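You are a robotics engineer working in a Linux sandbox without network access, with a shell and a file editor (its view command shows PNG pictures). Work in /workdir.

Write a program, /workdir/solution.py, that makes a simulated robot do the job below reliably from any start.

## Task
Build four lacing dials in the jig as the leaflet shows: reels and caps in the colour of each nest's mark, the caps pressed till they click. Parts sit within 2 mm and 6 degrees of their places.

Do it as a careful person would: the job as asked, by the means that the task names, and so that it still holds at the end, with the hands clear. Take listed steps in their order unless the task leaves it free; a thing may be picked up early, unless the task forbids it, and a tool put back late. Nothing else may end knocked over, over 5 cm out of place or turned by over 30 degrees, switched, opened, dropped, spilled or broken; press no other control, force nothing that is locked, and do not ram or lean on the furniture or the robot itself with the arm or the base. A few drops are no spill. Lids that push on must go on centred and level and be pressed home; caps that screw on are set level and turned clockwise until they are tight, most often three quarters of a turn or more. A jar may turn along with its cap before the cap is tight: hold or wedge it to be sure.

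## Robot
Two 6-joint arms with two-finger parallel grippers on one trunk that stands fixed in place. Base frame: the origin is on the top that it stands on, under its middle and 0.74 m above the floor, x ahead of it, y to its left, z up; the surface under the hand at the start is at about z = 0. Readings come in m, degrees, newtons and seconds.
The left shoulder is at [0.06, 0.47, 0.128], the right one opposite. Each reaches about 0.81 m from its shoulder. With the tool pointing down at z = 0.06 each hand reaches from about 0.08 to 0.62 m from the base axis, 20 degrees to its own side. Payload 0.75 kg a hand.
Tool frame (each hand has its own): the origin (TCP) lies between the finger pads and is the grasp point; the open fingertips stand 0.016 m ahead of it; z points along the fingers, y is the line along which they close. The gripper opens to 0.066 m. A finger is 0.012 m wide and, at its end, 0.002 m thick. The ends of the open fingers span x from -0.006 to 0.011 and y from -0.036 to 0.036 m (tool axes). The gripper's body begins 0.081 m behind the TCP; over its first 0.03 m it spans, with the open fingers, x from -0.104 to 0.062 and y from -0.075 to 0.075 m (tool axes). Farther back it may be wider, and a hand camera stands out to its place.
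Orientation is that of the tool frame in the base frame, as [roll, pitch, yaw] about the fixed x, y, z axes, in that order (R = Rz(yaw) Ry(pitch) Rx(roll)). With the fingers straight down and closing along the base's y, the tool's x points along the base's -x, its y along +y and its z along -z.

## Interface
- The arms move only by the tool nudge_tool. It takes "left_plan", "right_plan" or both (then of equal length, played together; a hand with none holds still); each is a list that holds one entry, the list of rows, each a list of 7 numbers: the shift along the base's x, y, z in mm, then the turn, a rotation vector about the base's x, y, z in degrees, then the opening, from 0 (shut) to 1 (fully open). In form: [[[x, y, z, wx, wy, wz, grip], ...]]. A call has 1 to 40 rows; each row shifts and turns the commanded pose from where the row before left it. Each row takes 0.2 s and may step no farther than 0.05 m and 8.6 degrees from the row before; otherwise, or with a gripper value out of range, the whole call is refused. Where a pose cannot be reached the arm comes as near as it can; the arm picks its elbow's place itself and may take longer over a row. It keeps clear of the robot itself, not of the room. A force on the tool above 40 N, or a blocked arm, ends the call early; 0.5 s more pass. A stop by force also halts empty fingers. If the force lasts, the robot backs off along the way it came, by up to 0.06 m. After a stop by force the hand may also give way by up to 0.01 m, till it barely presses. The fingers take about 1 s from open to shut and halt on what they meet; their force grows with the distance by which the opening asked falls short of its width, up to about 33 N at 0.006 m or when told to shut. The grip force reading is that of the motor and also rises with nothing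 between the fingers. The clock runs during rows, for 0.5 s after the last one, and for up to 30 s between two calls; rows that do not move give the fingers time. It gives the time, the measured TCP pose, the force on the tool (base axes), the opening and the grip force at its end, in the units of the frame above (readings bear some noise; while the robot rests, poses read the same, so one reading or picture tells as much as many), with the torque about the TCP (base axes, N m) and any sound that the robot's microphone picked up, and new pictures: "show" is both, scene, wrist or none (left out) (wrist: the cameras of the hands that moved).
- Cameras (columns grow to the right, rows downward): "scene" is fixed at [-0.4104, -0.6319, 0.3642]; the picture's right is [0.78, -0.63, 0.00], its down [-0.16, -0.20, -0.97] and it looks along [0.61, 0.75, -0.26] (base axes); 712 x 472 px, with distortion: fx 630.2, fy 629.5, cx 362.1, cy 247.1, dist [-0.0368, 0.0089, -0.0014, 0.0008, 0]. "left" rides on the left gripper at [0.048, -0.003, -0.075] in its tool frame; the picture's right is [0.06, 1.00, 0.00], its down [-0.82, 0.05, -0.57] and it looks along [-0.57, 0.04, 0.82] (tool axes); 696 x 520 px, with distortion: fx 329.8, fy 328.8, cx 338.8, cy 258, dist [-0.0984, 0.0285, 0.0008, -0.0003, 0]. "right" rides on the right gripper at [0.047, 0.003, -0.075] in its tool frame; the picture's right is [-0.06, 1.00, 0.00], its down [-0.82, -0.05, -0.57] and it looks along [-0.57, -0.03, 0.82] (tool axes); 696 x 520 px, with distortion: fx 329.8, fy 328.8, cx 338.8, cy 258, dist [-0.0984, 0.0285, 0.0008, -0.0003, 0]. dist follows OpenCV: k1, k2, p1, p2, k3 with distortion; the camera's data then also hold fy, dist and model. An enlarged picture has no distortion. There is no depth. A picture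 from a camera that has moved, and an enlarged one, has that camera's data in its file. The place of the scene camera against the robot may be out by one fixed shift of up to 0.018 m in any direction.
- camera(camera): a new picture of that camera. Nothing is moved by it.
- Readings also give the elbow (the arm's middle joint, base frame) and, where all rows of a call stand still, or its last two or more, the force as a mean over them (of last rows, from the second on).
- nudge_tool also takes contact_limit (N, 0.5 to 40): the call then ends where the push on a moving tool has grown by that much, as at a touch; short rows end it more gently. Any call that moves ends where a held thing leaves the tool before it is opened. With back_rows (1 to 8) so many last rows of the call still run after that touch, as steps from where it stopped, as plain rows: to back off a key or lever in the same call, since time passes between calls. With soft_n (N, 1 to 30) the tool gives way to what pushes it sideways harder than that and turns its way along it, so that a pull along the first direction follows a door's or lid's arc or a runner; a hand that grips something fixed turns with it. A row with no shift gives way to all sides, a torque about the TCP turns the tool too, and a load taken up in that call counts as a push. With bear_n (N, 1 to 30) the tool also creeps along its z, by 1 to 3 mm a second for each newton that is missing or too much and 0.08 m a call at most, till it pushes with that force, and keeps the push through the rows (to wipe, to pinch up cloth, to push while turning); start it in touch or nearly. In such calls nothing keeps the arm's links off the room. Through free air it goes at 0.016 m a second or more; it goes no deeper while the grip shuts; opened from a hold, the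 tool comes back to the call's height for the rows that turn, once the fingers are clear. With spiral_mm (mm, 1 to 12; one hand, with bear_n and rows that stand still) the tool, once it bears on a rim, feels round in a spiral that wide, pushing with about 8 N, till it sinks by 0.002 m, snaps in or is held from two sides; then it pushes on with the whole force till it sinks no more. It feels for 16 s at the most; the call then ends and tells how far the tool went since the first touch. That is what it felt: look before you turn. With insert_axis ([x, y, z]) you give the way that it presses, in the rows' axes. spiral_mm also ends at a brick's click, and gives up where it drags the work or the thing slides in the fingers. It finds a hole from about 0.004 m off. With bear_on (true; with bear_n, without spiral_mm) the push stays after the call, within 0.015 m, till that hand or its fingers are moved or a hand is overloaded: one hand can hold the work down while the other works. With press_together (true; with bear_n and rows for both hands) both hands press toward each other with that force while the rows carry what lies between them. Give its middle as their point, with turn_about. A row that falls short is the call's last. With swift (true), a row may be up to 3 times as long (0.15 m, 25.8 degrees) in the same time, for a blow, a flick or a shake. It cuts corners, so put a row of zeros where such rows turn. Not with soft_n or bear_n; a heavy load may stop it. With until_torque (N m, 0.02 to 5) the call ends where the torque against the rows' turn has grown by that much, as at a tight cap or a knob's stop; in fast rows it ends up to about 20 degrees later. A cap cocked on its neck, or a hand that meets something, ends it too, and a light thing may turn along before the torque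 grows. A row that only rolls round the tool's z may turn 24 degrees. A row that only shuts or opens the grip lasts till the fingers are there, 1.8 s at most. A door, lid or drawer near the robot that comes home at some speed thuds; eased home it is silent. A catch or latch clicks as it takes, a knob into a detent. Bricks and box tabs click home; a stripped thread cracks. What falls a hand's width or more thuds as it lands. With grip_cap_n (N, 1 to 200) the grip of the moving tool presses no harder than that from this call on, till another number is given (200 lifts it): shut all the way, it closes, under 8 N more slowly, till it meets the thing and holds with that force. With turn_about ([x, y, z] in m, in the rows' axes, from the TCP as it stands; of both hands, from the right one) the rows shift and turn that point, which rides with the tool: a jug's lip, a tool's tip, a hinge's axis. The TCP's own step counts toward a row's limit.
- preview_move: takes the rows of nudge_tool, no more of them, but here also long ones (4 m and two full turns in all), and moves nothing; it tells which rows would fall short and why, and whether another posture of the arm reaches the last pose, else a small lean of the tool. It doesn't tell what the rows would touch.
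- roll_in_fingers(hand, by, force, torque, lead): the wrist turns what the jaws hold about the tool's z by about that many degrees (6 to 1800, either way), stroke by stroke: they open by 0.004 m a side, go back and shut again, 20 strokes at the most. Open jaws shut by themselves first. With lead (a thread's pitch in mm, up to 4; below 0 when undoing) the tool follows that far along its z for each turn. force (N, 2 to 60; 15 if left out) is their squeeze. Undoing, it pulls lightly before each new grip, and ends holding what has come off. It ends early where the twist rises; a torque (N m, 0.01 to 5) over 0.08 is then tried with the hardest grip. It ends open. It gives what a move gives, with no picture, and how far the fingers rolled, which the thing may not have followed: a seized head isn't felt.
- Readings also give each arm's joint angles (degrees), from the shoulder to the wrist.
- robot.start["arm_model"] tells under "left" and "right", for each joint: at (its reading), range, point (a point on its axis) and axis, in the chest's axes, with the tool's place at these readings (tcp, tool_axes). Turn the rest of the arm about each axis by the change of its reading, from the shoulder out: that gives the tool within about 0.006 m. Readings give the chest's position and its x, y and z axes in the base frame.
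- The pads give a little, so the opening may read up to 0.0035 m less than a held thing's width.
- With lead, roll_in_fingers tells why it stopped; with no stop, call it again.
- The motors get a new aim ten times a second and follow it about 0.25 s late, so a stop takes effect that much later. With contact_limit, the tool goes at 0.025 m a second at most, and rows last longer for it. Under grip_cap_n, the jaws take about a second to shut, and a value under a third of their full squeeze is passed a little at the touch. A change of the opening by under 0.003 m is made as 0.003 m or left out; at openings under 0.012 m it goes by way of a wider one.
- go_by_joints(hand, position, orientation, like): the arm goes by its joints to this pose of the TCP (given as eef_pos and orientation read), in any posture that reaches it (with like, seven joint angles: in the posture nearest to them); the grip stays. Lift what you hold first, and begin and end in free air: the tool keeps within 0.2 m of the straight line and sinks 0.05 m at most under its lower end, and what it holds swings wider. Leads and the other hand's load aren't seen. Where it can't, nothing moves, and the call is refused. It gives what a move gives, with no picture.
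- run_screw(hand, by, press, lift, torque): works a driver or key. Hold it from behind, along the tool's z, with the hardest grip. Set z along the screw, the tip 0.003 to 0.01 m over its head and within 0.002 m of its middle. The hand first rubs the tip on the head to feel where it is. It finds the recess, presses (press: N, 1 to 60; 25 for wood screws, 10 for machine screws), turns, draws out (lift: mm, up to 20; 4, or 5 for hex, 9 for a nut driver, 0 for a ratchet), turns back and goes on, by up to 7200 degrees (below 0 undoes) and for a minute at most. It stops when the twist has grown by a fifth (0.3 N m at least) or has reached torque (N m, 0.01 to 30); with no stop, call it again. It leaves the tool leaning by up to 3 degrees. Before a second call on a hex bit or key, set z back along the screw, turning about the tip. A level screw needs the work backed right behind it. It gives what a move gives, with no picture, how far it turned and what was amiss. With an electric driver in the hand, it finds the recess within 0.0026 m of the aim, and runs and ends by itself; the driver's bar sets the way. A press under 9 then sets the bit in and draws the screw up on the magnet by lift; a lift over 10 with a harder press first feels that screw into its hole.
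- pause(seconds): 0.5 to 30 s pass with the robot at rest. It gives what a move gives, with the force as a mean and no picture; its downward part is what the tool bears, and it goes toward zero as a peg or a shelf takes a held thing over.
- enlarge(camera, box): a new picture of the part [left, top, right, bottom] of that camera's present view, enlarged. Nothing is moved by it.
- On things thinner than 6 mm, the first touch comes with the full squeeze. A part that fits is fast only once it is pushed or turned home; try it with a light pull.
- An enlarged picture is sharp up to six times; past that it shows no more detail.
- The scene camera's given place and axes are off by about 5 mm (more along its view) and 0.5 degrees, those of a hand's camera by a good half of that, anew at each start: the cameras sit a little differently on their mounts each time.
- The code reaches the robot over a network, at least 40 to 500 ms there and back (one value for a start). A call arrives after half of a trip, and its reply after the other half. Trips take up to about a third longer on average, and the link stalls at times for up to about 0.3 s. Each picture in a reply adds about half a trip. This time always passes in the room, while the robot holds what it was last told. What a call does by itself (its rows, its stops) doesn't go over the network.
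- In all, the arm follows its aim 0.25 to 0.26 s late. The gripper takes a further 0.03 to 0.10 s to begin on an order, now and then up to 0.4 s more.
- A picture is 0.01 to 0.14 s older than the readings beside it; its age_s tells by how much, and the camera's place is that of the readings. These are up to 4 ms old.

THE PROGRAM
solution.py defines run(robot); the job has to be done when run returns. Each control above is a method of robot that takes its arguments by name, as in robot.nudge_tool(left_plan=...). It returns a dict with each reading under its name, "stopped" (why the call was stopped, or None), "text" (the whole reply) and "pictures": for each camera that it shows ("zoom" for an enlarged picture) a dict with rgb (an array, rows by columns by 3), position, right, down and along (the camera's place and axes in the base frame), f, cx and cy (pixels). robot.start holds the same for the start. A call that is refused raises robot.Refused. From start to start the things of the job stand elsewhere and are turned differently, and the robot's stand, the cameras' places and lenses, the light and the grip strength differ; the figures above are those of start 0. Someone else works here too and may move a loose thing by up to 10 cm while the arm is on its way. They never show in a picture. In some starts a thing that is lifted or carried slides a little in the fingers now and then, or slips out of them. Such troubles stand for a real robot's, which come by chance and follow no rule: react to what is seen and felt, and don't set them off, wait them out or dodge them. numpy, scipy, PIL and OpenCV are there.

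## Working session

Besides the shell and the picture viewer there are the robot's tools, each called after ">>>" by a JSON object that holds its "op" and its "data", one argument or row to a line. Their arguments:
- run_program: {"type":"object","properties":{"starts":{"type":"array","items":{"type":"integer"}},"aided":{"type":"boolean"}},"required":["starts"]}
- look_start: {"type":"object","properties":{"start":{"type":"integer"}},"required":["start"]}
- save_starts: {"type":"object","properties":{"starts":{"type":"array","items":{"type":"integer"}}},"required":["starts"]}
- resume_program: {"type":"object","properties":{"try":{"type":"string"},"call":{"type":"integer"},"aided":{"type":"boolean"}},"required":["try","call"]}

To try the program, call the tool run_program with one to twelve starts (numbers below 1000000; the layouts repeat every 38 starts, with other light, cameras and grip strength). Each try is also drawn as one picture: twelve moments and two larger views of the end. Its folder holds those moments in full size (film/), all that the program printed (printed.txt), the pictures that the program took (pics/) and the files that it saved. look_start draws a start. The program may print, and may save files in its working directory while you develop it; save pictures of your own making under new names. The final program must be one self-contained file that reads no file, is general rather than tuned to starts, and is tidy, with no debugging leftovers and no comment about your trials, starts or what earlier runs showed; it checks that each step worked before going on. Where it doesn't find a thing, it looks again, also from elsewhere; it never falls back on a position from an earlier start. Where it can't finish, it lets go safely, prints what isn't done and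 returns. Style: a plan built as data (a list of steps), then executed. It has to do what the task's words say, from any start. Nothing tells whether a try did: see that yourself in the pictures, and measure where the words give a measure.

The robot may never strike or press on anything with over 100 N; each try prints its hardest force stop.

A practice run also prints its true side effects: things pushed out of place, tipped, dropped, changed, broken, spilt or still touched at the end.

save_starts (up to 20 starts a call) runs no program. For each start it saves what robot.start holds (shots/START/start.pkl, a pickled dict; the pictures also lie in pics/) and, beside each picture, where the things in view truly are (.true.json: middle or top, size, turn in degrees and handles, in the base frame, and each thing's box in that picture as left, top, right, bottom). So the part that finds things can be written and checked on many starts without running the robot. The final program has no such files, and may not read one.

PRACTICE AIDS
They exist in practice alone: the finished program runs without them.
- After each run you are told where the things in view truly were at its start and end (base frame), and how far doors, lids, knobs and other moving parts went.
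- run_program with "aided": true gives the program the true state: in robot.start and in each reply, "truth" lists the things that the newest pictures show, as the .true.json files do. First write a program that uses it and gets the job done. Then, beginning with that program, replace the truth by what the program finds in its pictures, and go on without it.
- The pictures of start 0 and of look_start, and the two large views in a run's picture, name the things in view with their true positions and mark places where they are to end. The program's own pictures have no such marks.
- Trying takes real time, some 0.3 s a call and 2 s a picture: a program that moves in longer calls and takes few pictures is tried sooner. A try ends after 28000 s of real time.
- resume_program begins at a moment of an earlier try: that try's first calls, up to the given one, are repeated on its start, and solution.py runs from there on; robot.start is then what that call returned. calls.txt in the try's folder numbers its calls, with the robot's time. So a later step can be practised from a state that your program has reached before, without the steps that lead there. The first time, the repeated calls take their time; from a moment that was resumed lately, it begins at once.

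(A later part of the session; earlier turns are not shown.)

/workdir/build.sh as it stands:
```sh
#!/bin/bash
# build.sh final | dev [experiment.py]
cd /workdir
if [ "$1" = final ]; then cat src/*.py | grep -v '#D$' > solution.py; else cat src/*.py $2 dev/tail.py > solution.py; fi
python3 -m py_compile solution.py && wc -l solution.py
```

```bash
cd /workdir && cat src/00_head.py src/30_things.py src/60_bench.py
```

```text
"""Build four lacing dials in the jig: housing, reel, ratchet ring and cap in each nest.

Lengths are in mm and angles in radians unless a name says otherwise.  The arms' own readings are
a few degrees off, so each arm is calibrated against the jig, and every part is brought to its
place by what the hand's camera sees of both the part and the jig.
"""
import copy
from dataclasses import dataclass, replace
from functools import cache
from itertools import chain, permutations, product

import cv2
import numpy as np
from scipy.optimize import least_squares
from scipy.spatial.transform import Rotation

DEG = np.pi / 180
UP = np.array([0.0, 0.0, 1.0])


# ---------------------------------------------------------------------------- poses

def turn(vector):
    return cv2.Rodrigues(np.asarray(vector, float))[0]


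def turn_vector(matrix):
    return Rotation.from_matrix(matrix).as_rotvec()


def wrap(angle, period=2 * np.pi):
    return (angle + period / 2) % period - period / 2


class Pose:
    """A rigid frame: `a @ b` chains frames, `a(points)` maps points out of the frame."""

    def __init__(self, R=None, t=(0, 0, 0)):
        self.R = np.eye(3) if R is None else np.asarray(R, float)
        self.t = np.array(t, float)

    @classmethod
    def flat(cls, x, y, z=0.0, yaw=0.0):
        return cls(turn(UP * yaw), (x, y, z))

    def __matmul__(self, other):
        return Pose(self.R @ other.R, self(other.t))

    def __call__(self, points):
        return np.asarray(points, float) @ self.R.T + self.t

    def inverse(self):
        return Pose(self.R.T, -self.t @ self.R)

    def nudged(self, step):
        """The frame shifted by step[:3] and turned by step[3:], both in its own axes."""
        return self @ Pose(turn(step[3:]), step[:3])

    def step_to(self, other):
        between = self.inverse() @ other
        return np.r_[between.t, turn_vector(between.R)]

    def shifted(self, shift):
        return Pose(self.R, self.t + shift)

    @property
    def yaw(self):
        return np.arctan2(self.R[1, 0], self.R[0, 0])

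    @property
    def tilt(self):
        return np.arccos(np.clip(self.R[2, 2], -1, 1))


# ---------------------------------------------------------------------------- the things

JIG_TOP = 15.2                          # the jig's frame: on its top, amid the nests, marks at -x
NEST_Y = (99.0, 33.0, -33.0, -99.0)
PLATE = np.array([(-44.2, -145.4, -JIG_TOP), (36.6, 145.4, 0.0)])
MARK_X = (-39.13, -30.68)
TIP = np.array([3.5, 0.0, 16.0])        # midway between the fingertips, in the tool's frame
FULL_OPENING = 66.0


def plate_edges(z):
    (near, _, _), (far, end, _) = PLATE
    return ([segment((x, -135, z), (x, 135, z), (np.sign(x), 0, 0), "grey", 40) for x in (near, far)]
            + [segment((-36, y, z), (28, y, z), (0, np.sign(y), 0), "grey", 14) for y in (end, -end)])


def jig_shape(colours, empty_nests):
    screws = product((-32, 24), (135, -135))
    edges = plate_edges(0) + [rim(4.35, 0, "dark", count=12).moved(Pose.flat(x, y)) for x, y in screws]
    for nest, (y, colour) in enumerate(zip(NEST_Y, colours)):
        for side, x in zip((-1, 1), MARK_X):
            edges.append(segment((x, y - 16, 0), (x, y + 16, 0), (side, 0, 0), colour, 14))
            end = y + side * 17.72
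            edges.append(segment((-37.5, end, 0), (-32.5, end, 0), (0, side, 0), colour, 5))
        if nest in empty_nests:
            edges.append(rim(17.55, 0, "dark", stretch=6.1, count=28).moved(Pose.flat(0, y)))
    return Shape([], inner=joined(edges))


def fingers_shape(opening):
    lines = (((9.35, 0.70, 14), (14.24, 11.22, -10), (1, 0, 0), 20),
             ((8.0, 0.15, 16), (0.5, 0.1, 16), (0, -1, 0), 8),
             ((-0.57, -0.64, 12), (-15.5, 3.52, -30), (0, -1, 0), 20))
    spread = np.array([0, opening / 2, 0])
    return Shape([], inner=joined([
        segment((spread + start) * mirror, (spread + end) * mirror, across * mirror, "dark", count)
        for start, end, across, count in lines for mirror in np.array([(1, 1, 1), (1, -1, 1)])]))


def finger_outlines(opening):
    """Polygons in the tool's frame that cover the fingers as the hand's camera sees them."""
    outline = np.array([(11.5, -1.5, 17), (11.5, 3, 17), (17, 14, -10), (22, 22, -25), (22, 90, -30),
                        (-60, 90, -50), (-40, -1, -50), (-3, -2, 17)]) + (0, opening / 2, 0)
    return [outline, outline * (1, -1, 1)]


@cache
def housing_shape(colour):
    solids = [(0, 17.05, 0.5, 1.8, 6), (12.03, 14.4, 1.8, 11.4, 0), (0, 2.4, 1.8, 19, 0)]
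    outline = [rim(17.05, z, colour, stretch=6) for z in (0.5, 1.8)] + [rim(14.4, 11.4, colour)]
    inner = [rim(12.03, 11.85, colour), rim(1.9, 19.75, "pale", count=12)]
    return Shape(solids, joined(outline), joined(inner))


@cache
def reel_shape(colour):
    solids = [(3, 11.25, 0.45, 6.5, 0), (3, 6.5, 6.5, 15.6, 0)]
    outline = [rim(11.25, 0.45, colour), rim(11.25, 6.5, colour), rim(6.5, 15.6, colour)]
    under = [rim(3, 0, "dark", count=24), rim(11.3, 1.3, colour)]
    return Shape(solids, joined(outline), rim(3, 16.1, "dark", count=24), joined(under))


@cache
def ring_shape(colour):
    solids = [(7.15, 14.4, 2.1, 6.6, 0), (7.15, 13.9, 6.6, 7.3, 0), (7.7, 11.4, 0.4, 2.1, 0)]
    outline = [rim(14.6, 2.1, colour), rim(14.4, 6.6, colour), rim(13.9, 7.6, colour)]
    under = [rim(7.15, 1.0, colour, sign=-1), rim(11.75, 1.1, colour)]
    return Shape(solids, joined(outline), rim(7.15, 7.3, colour, sign=-1), joined(under))


@cache
def cap_shape(colour):
    solids = [(14.8, 17.5, 1.1, 9.3, 0), (0, 16.1, 9.3, 11, 0)]
    outline = [rim(17.68, 1.1, colour), rim(17.5, 9.3, colour), rim(16.1, 11, colour)]
    under = [rim(14.9, 0, "pale", sign=-1), rim(14.75, 9.2, "pale")]
    return Shape(solids, joined(outline), rim(9.04, 11.05, colour, sign=-1), joined(under))


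@cache
def nested_housing_shape(colour):
    edges = [rim(12.03, 11.85, colour), rim(1.9, 19.75, "pale", count=16), rim(17, 1.9, colour, stretch=6)]
    return Shape([(0, 2.4, 2, 19, 0), (12.03, 14.4, 1.8, 11.4, 0)], inner=joined(edges))


@cache
def nested_reel_shape(colour):
    solids = [(12, 14.4, -2, 9.5, 0), (3, 6.5, 6.5, 15.5, 0), (0, 2.4, 0, 17, 0)]
    edges = [rim(11.25, 6.7, colour), rim(6.55, 15.6, "pale"), rim(3, 16.1, colour, sign=-1, count=24)]
    return Shape(solids, inner=joined(edges))


@dataclass(frozen=True)
class Kind:
    name: str
    colours: tuple
    shape: callable
    nested: callable    # what shows of it in its place
    radius: float       # of its footprint
    height: float
    grips: tuple        # (width, height on its axis) of a grip when upright, fallen and upside down
    entry: float        # height of its foot above the jig's top where it begins to go in
    seat: float         # and in a finished dial

    @property
    def is_disc(self):
        return self.height < self.radius * 0.7


HOUSING = Kind("housing", ("dark",), housing_shape, nested_housing_shape, 23.0, 20.0,
               ((28.8, 7.7), (28.8, 9.0), (34.1, 2.0)), 0.0, -2.1)
REEL = Kind("reel", ("red", "blue"), reel_shape, nested_reel_shape, 11.3, 16.0,
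            ((13.0, 11.4), (22.6, 3.4), (22.6, 3.4)), 18.0, 0.2)
RING = Kind("ratchet ring", ("pale",), ring_shape, ring_shape, 14.5, 7.5, ((28.5, 4.4),) * 3, 16.3, 8.9)
CAP = Kind("cap", ("red", "blue"), cap_shape, cap_shape, 18.0, 11.0, ((35.2, 4.4),) * 3, 17.0, 9.9)
KINDS = (HOUSING, REEL, RING, CAP)


@dataclass(eq=False)
class Part:
    kind: Kind
    colour: str
    pose: Pose
    doubt: float = 0.0      # distance of the camera that placed it; more if partly hidden
    fallen: int = 0         # 1 if it does not stand upright on the bench, 2 if it is upside down
    floor: float = 0.0      # height of the surface round it

    @property
    def shape(self):
        return self.kind.shape(self.colour)

    @property
    def width(self):
        return self.kind.grips[self.fallen][0]

    @property
    def waist(self):
        """The point of its axis at which it is gripped."""
        return self.pose(UP * self.kind.grips[self.fallen][1])

    @property
    def middle(self):
        return self.pose(UP * self.kind.height / 2)

    @property
    def lowest(self):
        return np.vstack(self.hulls())[:, 2].min()

    @property
    def highest(self):
        return np.vstack(self.hulls())[:, 2].max()

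    def is_a(self, kind, colour):
        return self.kind is kind and self.colour == colour

    def moved(self, pose):
        return replace(self, pose=pose @ self.pose, floor=0.0)

    def hulls(self, margin=0.0):
        """Point sets whose convex hulls make up the part."""
        return [self.pose(np.vstack([rim(outer + margin, z, "dark", stretch, count=20).points
                                     for z in (low, high)]))
                for _, outer, low, high, stretch in self.shape.solids]


def corners(box):
    return np.array([(x, y, z) for x in box[:, 0] for y in box[:, 1] for z in box[:, 2]])

# ---------------------------------------------------------------------------- the bench

CELL = 5.0
LEAFLET_LEAN, LEAFLET_HEIGHT = 0.35, 275.0
BODY = np.array([(x, y, z) for z in (-81, -150) for x in (-35, 25) for y in (-75, -38, 0, 38, 75)]
                + [(x, y, z) for z in (-81, -150) for x in (-104, -70) for y in (-25, 25)]
                + [(x, y, z) for x, z in ((45, -66), (57, -68), (62, -81)) for y in (-16, 0, 16)])


@cache
def hand_points(opening):
    """Points on the outside of the fingers and of the gripper's body, in the tool's frame."""
    fingers = [(x, side * (opening / 2 + out), TIP[2] - rise)
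               for rise in (0, 4, 8, 13, 19, 26, 40, 60) for side in (1, -1)
               for x in np.linspace(-1 - 0.36 * rise, 10 + 0.2 * rise, 3) for out in (0, 3 + 0.44 * rise)]
    return np.vstack([fingers, BODY])


def gap_to_box(points, box):
    return np.linalg.norm(np.maximum(np.maximum(box[0] - points, points - box[1]), 0), axis=1)


def gap_to_tube(points, radius, top, stretch=0.0, foot=-np.inf):
    out = np.hypot(np.maximum(np.abs(points[:, 0]) - stretch, 0), points[:, 1]) - radius
    return np.hypot(np.maximum(out, 0), points[:, 2] - np.clip(points[:, 2], foot, top))


class Bench:
    """What the cameras have shown so far: loose parts, the dials in the jig, and the leaflet."""

    def __init__(self, arms):
        self.arms = arms
        self.calibration = Calibration(arms)
        self.marks = None
        self.loose = []
        self.dials = [[] for _ in NEST_Y]       # the parts in each nest, posed in the jig's frame
        self.green = {}
        self.failed = []                        # holds that did not work
        self.barred = []                        # holds that the robot would not go to
        self.missing = []                       # parts as they were last seen before they went
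        self.dropped = None                     # a part that fell and has not been seen since
        self.extent = np.zeros((2, 2))          # the box round all parts seen, which lies on the bench
        x, y = np.meshgrid(*(np.arange(low, high, CELL) for low, high in BENCH.T), indexing="ij")
        self.cells = np.stack([x, y, 0 * x], -1)
        self.seen_bare, self.seen_pale, self.taken = np.zeros((3, *x.shape), bool)
        self.leaflet_gap = np.full(x.shape, 1000.0)

    @property
    def jig(self):
        return self.calibration.jig

    def built(self):
        return [part.moved(self.jig) for dial in self.dials for part in dial]

    def seat(self, nest, kind):
        """Where a part belongs, in the jig's frame: in the nest, or on the housing's axis."""
        x, y = self.dials[nest][0].pose.t[:2] if self.dials[nest] else (0, NEST_Y[nest])
        return Pose.flat(x, y, kind.seat)

    def colour_for(self, nest, kind):
        return kind.colours[0] if len(kind.colours) == 1 else self.marks[nest]

    def known_hulls(self, arm):
        """Hulls round the parts in the jig, those that have fallen, and the one in this hand."""
        parts = self.built() + [part for part in self.loose if part.fallen]
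        parts += [arm.held.moved(arm.tool)] if arm.held else []
        return [hull for part in parts for hull in part.hulls(2.5)]

    def masks(self, arm, view):
        green = bench_colour(view)
        if green is not None:
            self.green[arm] = green
        return colour_masks(view, self.green[arm])

    def note(self, arm, view):
        """Bring the map up to date with a view; returns the loose parts that it shows."""
        view = view.without([self.jig(corners(PLATE + [(-2, -2, 0), (2, 2, 1)]))] + self.known_hulls(arm))
        masks = self.masks(arm, view)
        self.note_ground(view, masks)
        found = find_parts(view, masks)
        for old in [part for part in self.loose if not part.fallen]:
            new = min(found, key=lambda part: apart(part.pose.t, old.pose.t), default=None)
            if new and apart(new.pose.t, old.pose.t) < 20:
                if apart(new.pose.t, old.pose.t) < 10 and new.doubt > 1.5 * old.doubt:
                    found[found.index(new)] = old
                self.loose.remove(old)
            elif is_gone(view, masks, old):
                self.lose(old)
        self.loose += found
        places = np.vstack([self.extent, *(part.pose.t[:2] for part in found)])
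        self.extent = np.array([places.min(axis=0), places.max(axis=0)])
        return found

    def tiles(self, view):
        """Points over the bench and the jig that this view shows from near by."""
        step = round(TILE / CELL - 0.5)
        points = self.cells[::step, ::step].reshape(-1, 3)
        points = points + np.outer(np.where(gap_to_box(self.jig.inverse()(points), PLATE) < 10, 25, 9), UP)
        rays = view.pose.t - points
        near = np.linalg.norm(rays[:, :2], axis=1) < 1.1 * view.pose.t[2]
        unhidden = np.all([self.gap_to_leaflet(points + rays * share) > 0 for share in (0, 0.15, 0.3)], axis=0)
        return points[near & unhidden & view.shows(view.project(points))]

    def guesses(self, arm, view, kind, colour, points, count=1):
        """Scored poses, best first, in which a part that is not on the map may lie near these points."""
        masks = colour_masks(view, self.green[arm])
        parts, mask = self.loose + self.built(), masks[..., COLOURS.index(colour)]
        alike = [hull for part in parts if part.colour == colour for hull in part.hulls(1.0)]
        alike += [self.jig(corners(np.array([(MARK_X[0] - 1, y - 19, 0), (MARK_X[1] + 1, y + 19, 0)])))
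                  for y, mark in zip(NEST_Y, self.marks) if mark == colour]
        edges = joined([jig_shape(self.marks, range(4)).inner, *plate_edges(-JIG_TOP)]).moved(self.jig)
        known = view.covered_by([edges.points] + [hull for part in parts for hull in part.hulls(3.0)])
        layers = np.float32(np.dstack([mask, mask * (1 - view.covered_by(alike)), view.near(edges, 1.8),
                                       np.maximum(masks[..., 0], known)]))
        guesses = [guess for point in points for guess in guesses_near(view, layers, kind, colour, point, count)]
        return sorted(guesses, key=lambda guess: -guess[0])

    def rested(self, part, eye):
        """A part that was made out in a picture, slid along the line of sight onto the surface that
        it nearly rests on; None if it cannot lie so, or is on the map already."""
        inside = self.depth_in_jig(part.middle)
        floors = [floor for floor, may in ((0.0, inside < 5), (JIG_TOP - 0.7, inside > -5)) if may]
        rise = min((part.lowest - floor for floor in floors), key=abs)
        others = [other for other in self.loose + self.built() if other.is_a(part.kind, part.colour)]
        if (not -9 < rise < (30 if inside > -15 else 13)
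                or any(np.linalg.norm(other.middle - part.middle) < 6.5 for other in others)):
            return None
        ray = part.middle - eye
        return replace(part, pose=part.pose.shifted(-0.7 * rise * ray / ray[2])) if rise < 5 else part

    def nest_of(self, part):
        """The nest in which a part is due next, if it lies about there; else None."""
        in_jig = self.jig.inverse() @ part.pose
        for nest, dial in enumerate(self.dials):
            due = len(dial) == KINDS.index(part.kind) and part.colour == self.colour_for(nest, part.kind)
            if due and apart(in_jig.t, self.seat(nest, part.kind).t) < 7 and in_jig.tilt < 12 * DEG:
                return nest
        return None

    def depth_in_jig(self, point):
        """How far inside the jig's outline a point lies."""
        in_jig = self.jig.inverse()(point)
        return np.minimum(in_jig - PLATE[0], PLATE[1] - in_jig)[:2].min()

    def take_in(self, part):
        """Enter a part that was found after a fall, as standing or as fallen."""
        part.fallen = 2 if part.pose.tilt > 125 * DEG else int(part.pose.tilt > 10 * DEG or part.lowest > 5)
        part.floor = JIG_TOP * (self.depth_in_jig(part.middle) > 0)
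        if not part.fallen:
            part.pose, part.doubt = Pose.flat(*part.pose.t[:2], 0, part.pose.yaw), 300.0
        self.loose.append(part)

    def lose(self, part):
        self.loose = [other for other in self.loose if other is not part]
        self.missing.append(part)

    def note_ground(self, view, masks):
        """Map what is bare; the leaflet is the large patch behind the jig that no view has shown bare."""
        in_camera = view.pose.inverse()(self.cells)
        pixels = view.pixels(in_camera)
        shown = view.shows(pixels) & (in_camera[..., 2] > 0.6 * np.linalg.norm(in_camera, axis=-1))
        bare = cv2.erode(masks[..., 0], np.ones((7, 7), np.uint8))
        self.seen_bare |= shown & (view.sample(bare, pixels) > 0.5)
        self.taken[shown] = view.sample(cv2.blur(masks[..., 0], (3, 3)), pixels)[shown] < 0.3
        self.seen_pale |= shown & (view.sample(masks[..., 0], pixels) < 0.5)
        patch = np.uint8(self.seen_pale & ~self.seen_bare & (self.jig.inverse()(self.cells)[..., 0] > 50))
        patch = cv2.morphologyEx(patch, cv2.MORPH_OPEN, np.ones((15, 15), np.uint8))
        self.leaflet_gap = np.minimum(cv2.distanceTransform(1 - patch, cv2.DIST_L2, 5), 200) * CELL

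    def gap_to_leaflet(self, points):
        shifted = points[:, :2] - np.outer(points[:, 2], LEAFLET_LEAN * self.jig.R[:2, 0])
        cell = np.clip(np.int32((shifted - BENCH[0]) / CELL + 0.5), 0, np.array(self.leaflet_gap.shape) - 1)
        return np.maximum(self.leaflet_gap[cell[:, 0], cell[:, 1]], points[:, 2] - LEAFLET_HEIGHT)

    def gap_to_tall(self, points, hands=()):
        """The least distance from these points to the leaflet, the post, the arms' bases and
        these hands."""
        gaps = [self.gap_to_leaflet(points), gap_to_tube(points, 45, 60), gap_to_tube(points, 28, 600)]
        gaps += [gap_to_tube(points - arm.pivots[0] * (1, 1, 0), 70, 150) for arm in self.arms]
        gaps += [gap_to_tube(points - hand * (1, 1, 0), 130, 600) for hand in hands]
        return min(gap.min() for gap in gaps)

    def clearance(self, stance, opening, ignored, floor):
        """The least distance from a hand to the arms' base plates, the parts, and the jig unless
        that is the floor on which it works."""
        points = hand_pose(stance)(hand_points(opening))
        gaps = [gap_to_box(self.jig.inverse()(points + UP * 6 * (floor > 0)), PLATE).min()]
        gaps += [gap_to_tube(points - arm.pivots[0] * (1, 1, 0), 105, 12).min() for arm in self.arms]
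        for part in self.loose + self.built():
            if part is not ignored and apart(part.pose.t, points[0]) < 200:
                local = part.pose.inverse()(points)
                gaps += [gap_to_tube(local, outer, high, stretch, low).min()
                         for _, outer, low, high, stretch in part.shape.solids]
        return min(gaps)

    def free_spots(self, kind, ignored):
        """Places seen bare in front of the robot where a part could stand, and the room there."""
        x, y = self.cells[::2, ::2, 0], np.abs(self.cells[::2, ::2, 1])
        chosen = self.seen_bare[::2, ::2] & (y < 300) & (x > 200 - 0.25 * y) & (x < min(460, self.extent[1, 0] + 20))
        spots = self.cells[::2, ::2][chosen]
        unknown = cv2.distanceTransform(np.uint8(~self.taken), cv2.DIST_L2, 5)[::2, ::2][chosen] * CELL
        gaps = [gap_to_box(self.jig.inverse()(spots), PLATE) - 5, unknown + 3]
        gaps += [np.linalg.norm(spots - other.pose.t, axis=1) - other.kind.radius
                 for other in self.loose if other is not ignored]
        room = np.min(gaps, axis=0) - kind.radius
        return spots[room > 9], room[room > 9]

    def fit_jig(self, arm, view, search):
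        empty = [nest for nest, dial in enumerate(self.dials) if not dial]
        view = view.without(self.known_hulls(arm))
        pose = view.pose.inverse() @ self.jig
        for reach in (search, 1.2):
            fit = fit_shape([view], jig_shape(self.marks, empty), pose, [5] * 3 + [DEG] * 3, reach)
            pose = fit.pose
        return fit if fit.share > 0.55 and fit.matched > 50 else None


def apart(a, b):
    return np.hypot(a[0] - b[0], a[1] - b[1])


def is_seated(kind, pose, seat):
    between = seat.inverse() @ pose
    highest, steepest = {HOUSING: (1.5, 4), REEL: (4, 5.5), RING: (1.8, 5), CAP: (1.1, 3)}[kind]
    square = kind is not HOUSING or abs(wrap(between.yaw, np.pi)) < 12 * DEG
    return (np.hypot(*between.t[:2]) < 3 and -5 < between.t[2] < highest
            and between.tilt < steepest * DEG and square)


def is_gone(view, masks, part):
    """Whether the view shows bare bench where the part was."""
    points = np.vstack(part.hulls())
    if view.pose.inverse()(points)[:, 2].min() < 20 or view.shows(view.project(points)).mean() < 0.9:
        return False
    return masks[view.covered_by(part.hulls()) > 0, 0].mean() > 0.8
```

```bash
cd /workdir && cp -r src src_bak5 && ./build.sh final && awk 'length>110' solution.py | wc -l && python3 -m pyflakes solution.py 2>&1 | head; grep -n "#D\|trace(\|log(\|keep(" solution.py | head
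```

```text
2196 solution.py
9
python3.13: No module named pyflakes
153:    logs = np.log(rgb + 4)
999:    logs = np.log(cv2.GaussianBlur(patch, (0, 0), 0.6) + 25)
1064:    light = np.log(colours.mean(axis=2) + 4)
```

>>> {"op": "run_program", "data": {
  "starts": [100,101,102,103,104,105,106,107]
}}

```text
start 100: the program ran to its end; ended at 670 s after 535 calls; force stops 0; side effects: none; picture: runs/042_start100/film.png
truly, at the start (base frame, m): dial housing middle [0.212, 0.13, 0.01], turned -155.0 degrees; blue lace reel middle [0.458, 0.432, 0.008], turned 160.0 degrees; ratchet ring middle [0.386, 0.063, 0.004], turned -111.0 degrees; dial housing middle [0.165, 0.014, 0.01], turned -28.0 degrees; ratchet ring middle [0.25, -0.298, 0.004], turned -105.0 degrees; dial housing middle [0.294, 0.26, 0.01], turned -70.0 degrees; red lace reel middle [0.223, 0.248, 0.008], turned -14.0 degrees; ratchet ring middle [0.343, -0.192, 0.004], turned 55.0 degrees; dial housing middle [0.411, 0.137, 0.01], turned 10.0 degrees; red lace reel middle [0.351, 0.189, 0.008], turned 40.0 degrees; ratchet ring middle [0.401, -0.455, 0.004], turned -68.0 degrees; blue dial cap middle [0.27, -0.377, 0.006], turned -175.0 degrees; blue dial cap middle [0.263, -0.205, 0.006], turned -138.0 degrees; red dial cap middle [0.512, -0.285, 0.006], turned 7.0 degrees; red dial cap middle [0.429, -0.197, 0.006], turned -19.0 degrees; leaflet middle [0.627, -0.006, 0.133], turned -87.0 degrees
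truly, at the end (base frame, m): dial housing middle [0.327, 0.034, 0.023], turned -89.0 degrees; dial housing middle [0.328, -0.098, 0.023], turned -91.0 degrees; dial housing middle [0.328, 0.1, 0.023], turned -92.0 degrees; dial housing middle [0.327, -0.032, 0.023], turned 90.0 degrees; blue dial cap middle [0.327, 0.034, 0.031], turned 170.0 degrees; blue dial cap middle [0.328, 0.1, 0.031], turned -110.0 degrees; red dial cap middle [0.328, -0.098, 0.031], turned 8.0 degrees; red dial cap middle [0.327, -0.032, 0.031], turned -35.0 degrees
Four dials are built and their caps have snapped home.

start 101: the program ran to its end; ended at 845 s after 535 calls; force stops 0; side effects: none; picture: runs/042_start101/film.png
truly, at the start (base frame, m): dial housing middle [0.214, 0.477, 0.01], turned -68.0 degrees; blue lace reel middle [0.27, 0.263, 0.008], turned 157.0 degrees; ratchet ring middle [0.229, -0.069, 0.004], turned 113.0 degrees; dial housing middle [0.331, 0.388, 0.01], turned 45.0 degrees; blue lace reel middle [0.268, 0.21, 0.008], turned 50.0 degrees; ratchet ring middle [0.215, 0.087, 0.004], turned -96.0 degrees; dial housing middle [0.305, -0.085, 0.01], turned 8.0 degrees; red lace reel middle [0.398, 0.307, 0.008], turned -121.0 degrees; ratchet ring middle [0.332, -0.254, 0.004], turned -56.0 degrees; dial housing middle [0.454, 0.439, 0.01], turned 47.0 degrees; red lace reel middle [0.322, 0.268, 0.008], turned -155.0 degrees; ratchet ring middle [0.278, -0.353, 0.004], turned -42.0 degrees; blue dial cap middle [0.357, -0.332, 0.006], turned -147.0 degrees; blue dial cap middle [0.123, -0.281, 0.006], turned 61.0 degrees; red dial cap middle [0.21, -0.42, 0.006], turned -70.0 degrees; red dial cap middle [0.08, -0.104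, 0.006], turned -178.0 degrees
truly, at the end (base frame, m): dial housing middle [0.327, 0.068, 0.023], turned -90.0 degrees; dial housing middle [0.327, 0.132, 0.023], turned 90.0 degrees; dial housing middle [0.328, 0.002, 0.023], turned -91.0 degrees; dial housing middle [0.327, 0.198, 0.023], turned 90.0 degrees; blue dial cap middle [0.327, 0.132, 0.031], turned -97.0 degrees; blue dial cap middle [0.327, 0.198, 0.031], turned 86.0 degrees; red dial cap middle [0.328, 0.002, 0.031], turned -144.0 degrees; red dial cap middle [0.327, 0.068, 0.031], turned 46.0 degrees; leaflet middle [0.622, 0.199, 0.133], turned -93.0 degrees
Four dials are built and their caps have snapped home.

start 102: the program ran to its end; ended at 690 s after 540 calls; force stops 0; side effects: none; picture: runs/042_start102/film.png
truly, at the start (base frame, m): dial housing middle [0.399, 0.039, 0.01], turned 152.0 degrees; blue lace reel middle [0.381, 0.376, 0.008], turned -38.0 degrees; ratchet ring middle [0.052, -0.179, 0.004], turned 179.0 degrees; dial housing middle [0.219, 0.279, 0.01], turned -28.0 degrees; blue lace reel middle [0.245, 0.404, 0.008], turned 148.0 degrees; ratchet ring middle [0.403, -0.216, 0.004], turned -88.0 degrees; dial housing middle [0.07, 0.309, 0.01], turned -155.0 degrees; red lace reel middle [0.163, 0.242, 0.008], turned 3.0 degrees; ratchet ring middle [0.049, -0.119, 0.004], turned 170.0 degrees; dial housing middle [0.302, 0.247, 0.01], turned 168.0 degrees; red lace reel middle [0.194, 0.576, 0.008], turned 55.0 degrees; ratchet ring middle [0.187, -0.125, 0.004], turned 144.0 degrees; blue dial cap middle [0.121, 0.064, 0.006], turned 111.0 degrees; blue dial cap middle [0.481, -0.3, 0.006], turned 76.0 degrees; red dial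 cap middle [0.4, -0.114, 0.006], turned 31.0 degrees; red dial cap middle [0.083, -0.317, 0.006], turned 78.0 degrees
truly, at the end (base frame, m): dial housing middle [0.277, 0.018, 0.023], turned -90.0 degrees; dial housing middle [0.277, 0.148, 0.023], turned -90.0 degrees; dial housing middle [0.278, -0.049, 0.023], turned -93.0 degrees; dial housing middle [0.277, 0.084, 0.023], turned -90.0 degrees; blue dial cap middle [0.277, 0.148, 0.031], turned 125.0 degrees; blue dial cap middle [0.277, 0.084, 0.031], turned 94.0 degrees; red dial cap middle [0.277, 0.018, 0.031], turned -29.0 degrees; red dial cap middle [0.278, -0.049, 0.031], turned 3.0 degrees; leaflet middle [0.553, 0.116, 0.133], turned -86.0 degrees
Four dials are built and their caps have snapped home.

start 103: the program ran to its end; ended at 900 s after 573 calls; force stops 0; side effects: none; picture: runs/042_start103/film.png
truly, at the start (base frame, m): dial housing middle [0.252, 0.125, 0.01], turned 14.0 degrees; blue lace reel middle [0.392, 0.194, 0.008], turned 24.0 degrees; ratchet ring middle [0.351, -0.172, 0.004], turned 7.0 degrees; dial housing middle [0.178, 0.036, 0.01], turned -76.0 degrees; blue lace reel middle [0.317, 0.432, 0.008], turned -92.0 degrees; ratchet ring middle [0.427, -0.483, 0.004], turned 64.0 degrees; dial housing middle [0.288, 0.227, 0.01], turned 5.0 degrees; red lace reel middle [0.327, 0.341, 0.008], turned 170.0 degrees; ratchet ring middle [0.144, -0.223, 0.004], turned -123.0 degrees; dial housing middle [0.152, 0.313, 0.01], turned -154.0 degrees; red lace reel middle [0.244, 0.042, 0.008], turned 114.0 degrees; ratchet ring middle [0.325, -0.389, 0.004], turned -12.0 degrees; blue dial cap middle [0.475, -0.404, 0.006], turned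 -110.0 degrees; blue dial cap middle [0.109, -0.07, 0.006], turned -141.0 degrees; red dial cap middle [0.19, -0.074, 0.006], turned -154.0 degrees; red dial cap middle [0.388, -0.092, 0.006], turned 84.0 degrees
truly, at the end (base frame, m): dial housing middle [0.327, 0.034, 0.023], turned 91.0 degrees; dial housing middle [0.328, -0.098, 0.023], turned -91.0 degrees; dial housing middle [0.328, -0.032, 0.023], turned 90.0 degrees; dial housing middle [0.328, 0.1, 0.023], turned -92.0 degrees; blue dial cap middle [0.327, 0.034, 0.031], turned -110.0 degrees; blue dial cap middle [0.328, 0.1, 0.031], turned 143.0 degrees; red dial cap middle [0.328, -0.032, 0.031], turned 176.0 degrees; red dial cap middle [0.328, -0.098, 0.031], turned 84.0 degrees
Four dials are built and their caps have snapped home.

start 104: the program ran to its end; ended at 684 s after 585 calls; force stops 0; side effects: none; picture: runs/042_start104/film.png
truly, at the start (base frame, m): dial housing middle [0.244, -0.039, 0.01], turned 105.0 degrees; blue lace reel middle [0.379, 0.17, 0.008], turned 11.0 degrees; ratchet ring middle [0.438, -0.272, 0.004], turned -112.0 degrees; dial housing middle [0.398, 0.106, 0.01], turned -85.0 degrees; blue lace reel middle [0.216, 0.206, 0.008], turned 102.0 degrees; ratchet ring middle [0.148, -0.043, 0.004], turned 128.0 degrees; dial housing middle [0.199, 0.108, 0.01], turned 45.0 degrees; red lace reel middle [0.505, 0.21, 0.008], turned 128.0 degrees; ratchet ring middle [0.257, -0.289, 0.004], turned 82.0 degrees; dial housing middle [0.424, 0.357, 0.01], turned 52.0 degrees; red lace reel middle [0.317, 0.229, 0.008], turned -110.0 degrees; blue dial cap middle [0.315, -0.282, 0.006], turned -74.0 degrees; blue dial cap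 middle [0.345, -0.493, 0.006], turned 57.0 degrees; red dial cap middle [0.377, -0.289, 0.006], turned -136.0 degrees; red dial cap middle [0.423, -0.07, 0.006], turned -114.0 degrees; leaflet middle [0.601, -0.125, 0.133], turned -98.0 degrees
truly, at the end (base frame, m): dial housing middle [0.327, -0.082, 0.023], turned 89.0 degrees; dial housing middle [0.327, -0.148, 0.023], turned -91.0 degrees; dial housing middle [0.328, -0.016, 0.023], turned 89.0 degrees; dial housing middle [0.328, 0.048, 0.023], turned 91.0 degrees; blue dial cap middle [0.328, 0.048, 0.031], turned -89.0 degrees; blue dial cap middle [0.328, -0.016, 0.031], turned 45.0 degrees; red dial cap middle [0.327, -0.148, 0.031], turned -153.0 degrees; red dial cap middle [0.327, -0.082, 0.031], turned -159.0 degrees; leaflet middle [0.601, -0.125, 0.133], turned -98.0 degrees
Four dials are built and their caps have snapped home.

start 105: the program ran to its end; ended at 668 s after 516 calls; force stops 0; side effects: none; picture: runs/042_start105/film.png
truly, at the start (base frame, m): dial housing middle [0.398, 0.249, 0.01], turned -176.0 degrees; blue lace reel middle [0.214, 0.12, 0.008], turned 80.0 degrees; ratchet ring middle [0.412, -0.457, 0.004], turned 40.0 degrees; dial housing middle [0.235, 0.392, 0.01], turned 177.0 degrees; blue lace reel middle [0.426, 0.315, 0.008], turned -9.0 degrees; ratchet ring middle [0.325, -0.442, 0.004], turned 52.0 degrees; dial housing middle [0.012, 0.103, 0.01], turned -153.0 degrees; red lace reel middle [0.196, 0.461, 0.008], turned -150.0 degrees; ratchet ring middle [0.333, 0.026, 0.004], turned -131.0 degrees; dial housing middle [0.205, 0.061, 0.01], turned 41.0 degrees; red lace reel middle [0.168, 0.354, 0.008], turned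 28.0 degrees; ratchet ring middle [0.059, -0.331, 0.004], turned -23.0 degrees; blue dial cap middle [0.309, -0.354, 0.006], turned -172.0 degrees; blue dial cap middle [0.384, -0.056, 0.006], turned -148.0 degrees; red dial cap middle [0.251, -0.225, 0.006], turned -46.0 degrees; red dial cap middle [0.074, -0.081, 0.006], turned -174.0 degrees
truly, at the end (base frame, m): dial housing middle [0.277, 0.034, 0.023], turned -90.0 degrees; dial housing middle [0.277, 0.098, 0.023], turned -90.0 degrees; dial housing middle [0.277, -0.098, 0.023], turned -91.0 degrees; dial housing middle [0.277, -0.032, 0.023], turned 90.0 degrees; blue dial cap middle [0.277, 0.034, 0.031], turned 173.0 degrees; blue dial cap middle [0.277, 0.098, 0.031], turned -101.0 degrees; red dial cap middle [0.277, -0.032, 0.031], turned -77.0 degrees; red dial cap middle [0.277, -0.098, 0.031], turned -159.0 degrees
Four dials are built and their caps have snapped home.

start 106: the program ran to its end; ended at 619 s after 512 calls; force stops 0; side effects: none; picture: runs/042_start106/film.png
truly, at the start (base frame, m): dial housing middle [0.207, -0.19, 0.01], turned -32.0 degrees; blue lace reel middle [0.144, 0.004, 0.008], turned 155.0 degrees; ratchet ring middle [0.335, -0.567, 0.004], turned -142.0 degrees; dial housing middle [0.371, 0.267, 0.01], turned 160.0 degrees; blue lace reel middle [0.366, 0.169, 0.008], turned 55.0 degrees; ratchet ring middle [0.276, -0.296, 0.004], turned -84.0 degrees; dial housing middle [0.284, 0.081, 0.01], turned -170.0 degrees; red lace reel middle [0.174, 0.175, 0.008], turned 146.0 degrees; ratchet ring middle [0.229, -0.381, 0.004], turned -53.0 degrees; dial housing middle [0.234, -0.096, 0.01], turned 94.0 degrees; red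 lace reel middle [0.211, 0.312, 0.008], turned -20.0 degrees; ratchet ring middle [0.219, -0.463, 0.004], turned 51.0 degrees; blue dial cap middle [0.16, -0.375, 0.006], turned 1.0 degrees; blue dial cap middle [0.447, -0.539, 0.006], turned -64.0 degrees; red dial cap middle [0.332, -0.372, 0.006], turned -106.0 degrees; red dial cap middle [0.173, -0.615, 0.006], turned -43.0 degrees
truly, at the end (base frame, m): dial housing middle [0.327, -0.132, 0.023], turned -90.0 degrees; dial housing middle [0.327, 0.0, 0.023], turned -90.0 degrees; dial housing middle [0.327, -0.198, 0.023], turned 89.0 degrees; dial housing middle [0.328, -0.066, 0.023], turned 89.0 degrees; blue dial cap middle [0.328, -0.066, 0.031], turned -74.0 degrees; blue dial cap middle [0.327, 0.0, 0.031], turned -66.0 degrees; red dial cap middle [0.327, -0.132, 0.031], turned -122.0 degrees; red dial cap middle [0.327, -0.198, 0.031], turned 1.0 degrees
Four dials are built and their caps have snapped home.

start 107: the program ran to its end; ended at 965 s after 584 calls; force stops 0; side effects: none; picture: runs/042_start107/film.png
truly, at the start (base frame, m): dial housing middle [0.189, 0.206, 0.01], turned -1.0 degrees; blue lace reel middle [0.27, 0.319, 0.008], turned 5.0 degrees; ratchet ring middle [0.37, -0.596, 0.004], turned -13.0 degrees; dial housing middle [0.306, 0.262, 0.01], turned 24.0 degrees; blue lace reel middle [0.078, -0.036, 0.008], turned 55.0 degrees; ratchet ring middle [0.436, -0.141, 0.004], turned -158.0 degrees; dial housing middle [0.377, 0.149, 0.01], turned 125.0 degrees; red lace reel middle [0.464, 0.307, 0.008], turned 91.0 degrees; ratchet ring middle [0.254, -0.328, 0.004], turned -46.0 degrees; dial housing middle [0.395, 0.239, 0.01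], turned 165.0 degrees; red lace reel middle [0.132, 0.316, 0.008], turned 134.0 degrees; ratchet ring middle [0.127, -0.144, 0.004], turned 160.0 degrees; blue dial cap middle [0.41, -0.232, 0.006], turned -128.0 degrees; blue dial cap middle [0.264, -0.149, 0.006], turned 31.0 degrees; red dial cap middle [0.37, -0.395, 0.006], turned 28.0 degrees; red dial cap middle [0.138, -0.34, 0.006], turned 126.0 degrees
truly, at the end (base frame, m): dial housing middle [0.328, -0.132, 0.023], turned -91.0 degrees; dial housing middle [0.327, -0.001, 0.023], turned 91.0 degrees; dial housing middle [0.328, -0.198, 0.023], turned 89.0 degrees; dial housing middle [0.328, -0.066, 0.023], turned 89.0 degrees; blue dial cap middle [0.328, -0.066, 0.031], turned -173.0 degrees; blue dial cap middle [0.327, -0.001, 0.031], turned 31.0 degrees; red dial cap middle [0.328, -0.132, 0.031], turned 28.0 degrees; red dial cap middle [0.328, -0.198, 0.031], turned 66.0 degrees
Four dials are built and their caps have snapped home.
```

```bash
cd /workdir && ls runs | tail -9 && ls runs/042_start103 && wc -l solution.py && cp solution.py final_v1.py
```

```text
041_start9
042_start100
042_start101
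042_start102
042_start103
042_start104
042_start105
042_start106
042_start107
calls.txt
film
film.png
pics
printed.txt
solution.py
2196 solution.py
```

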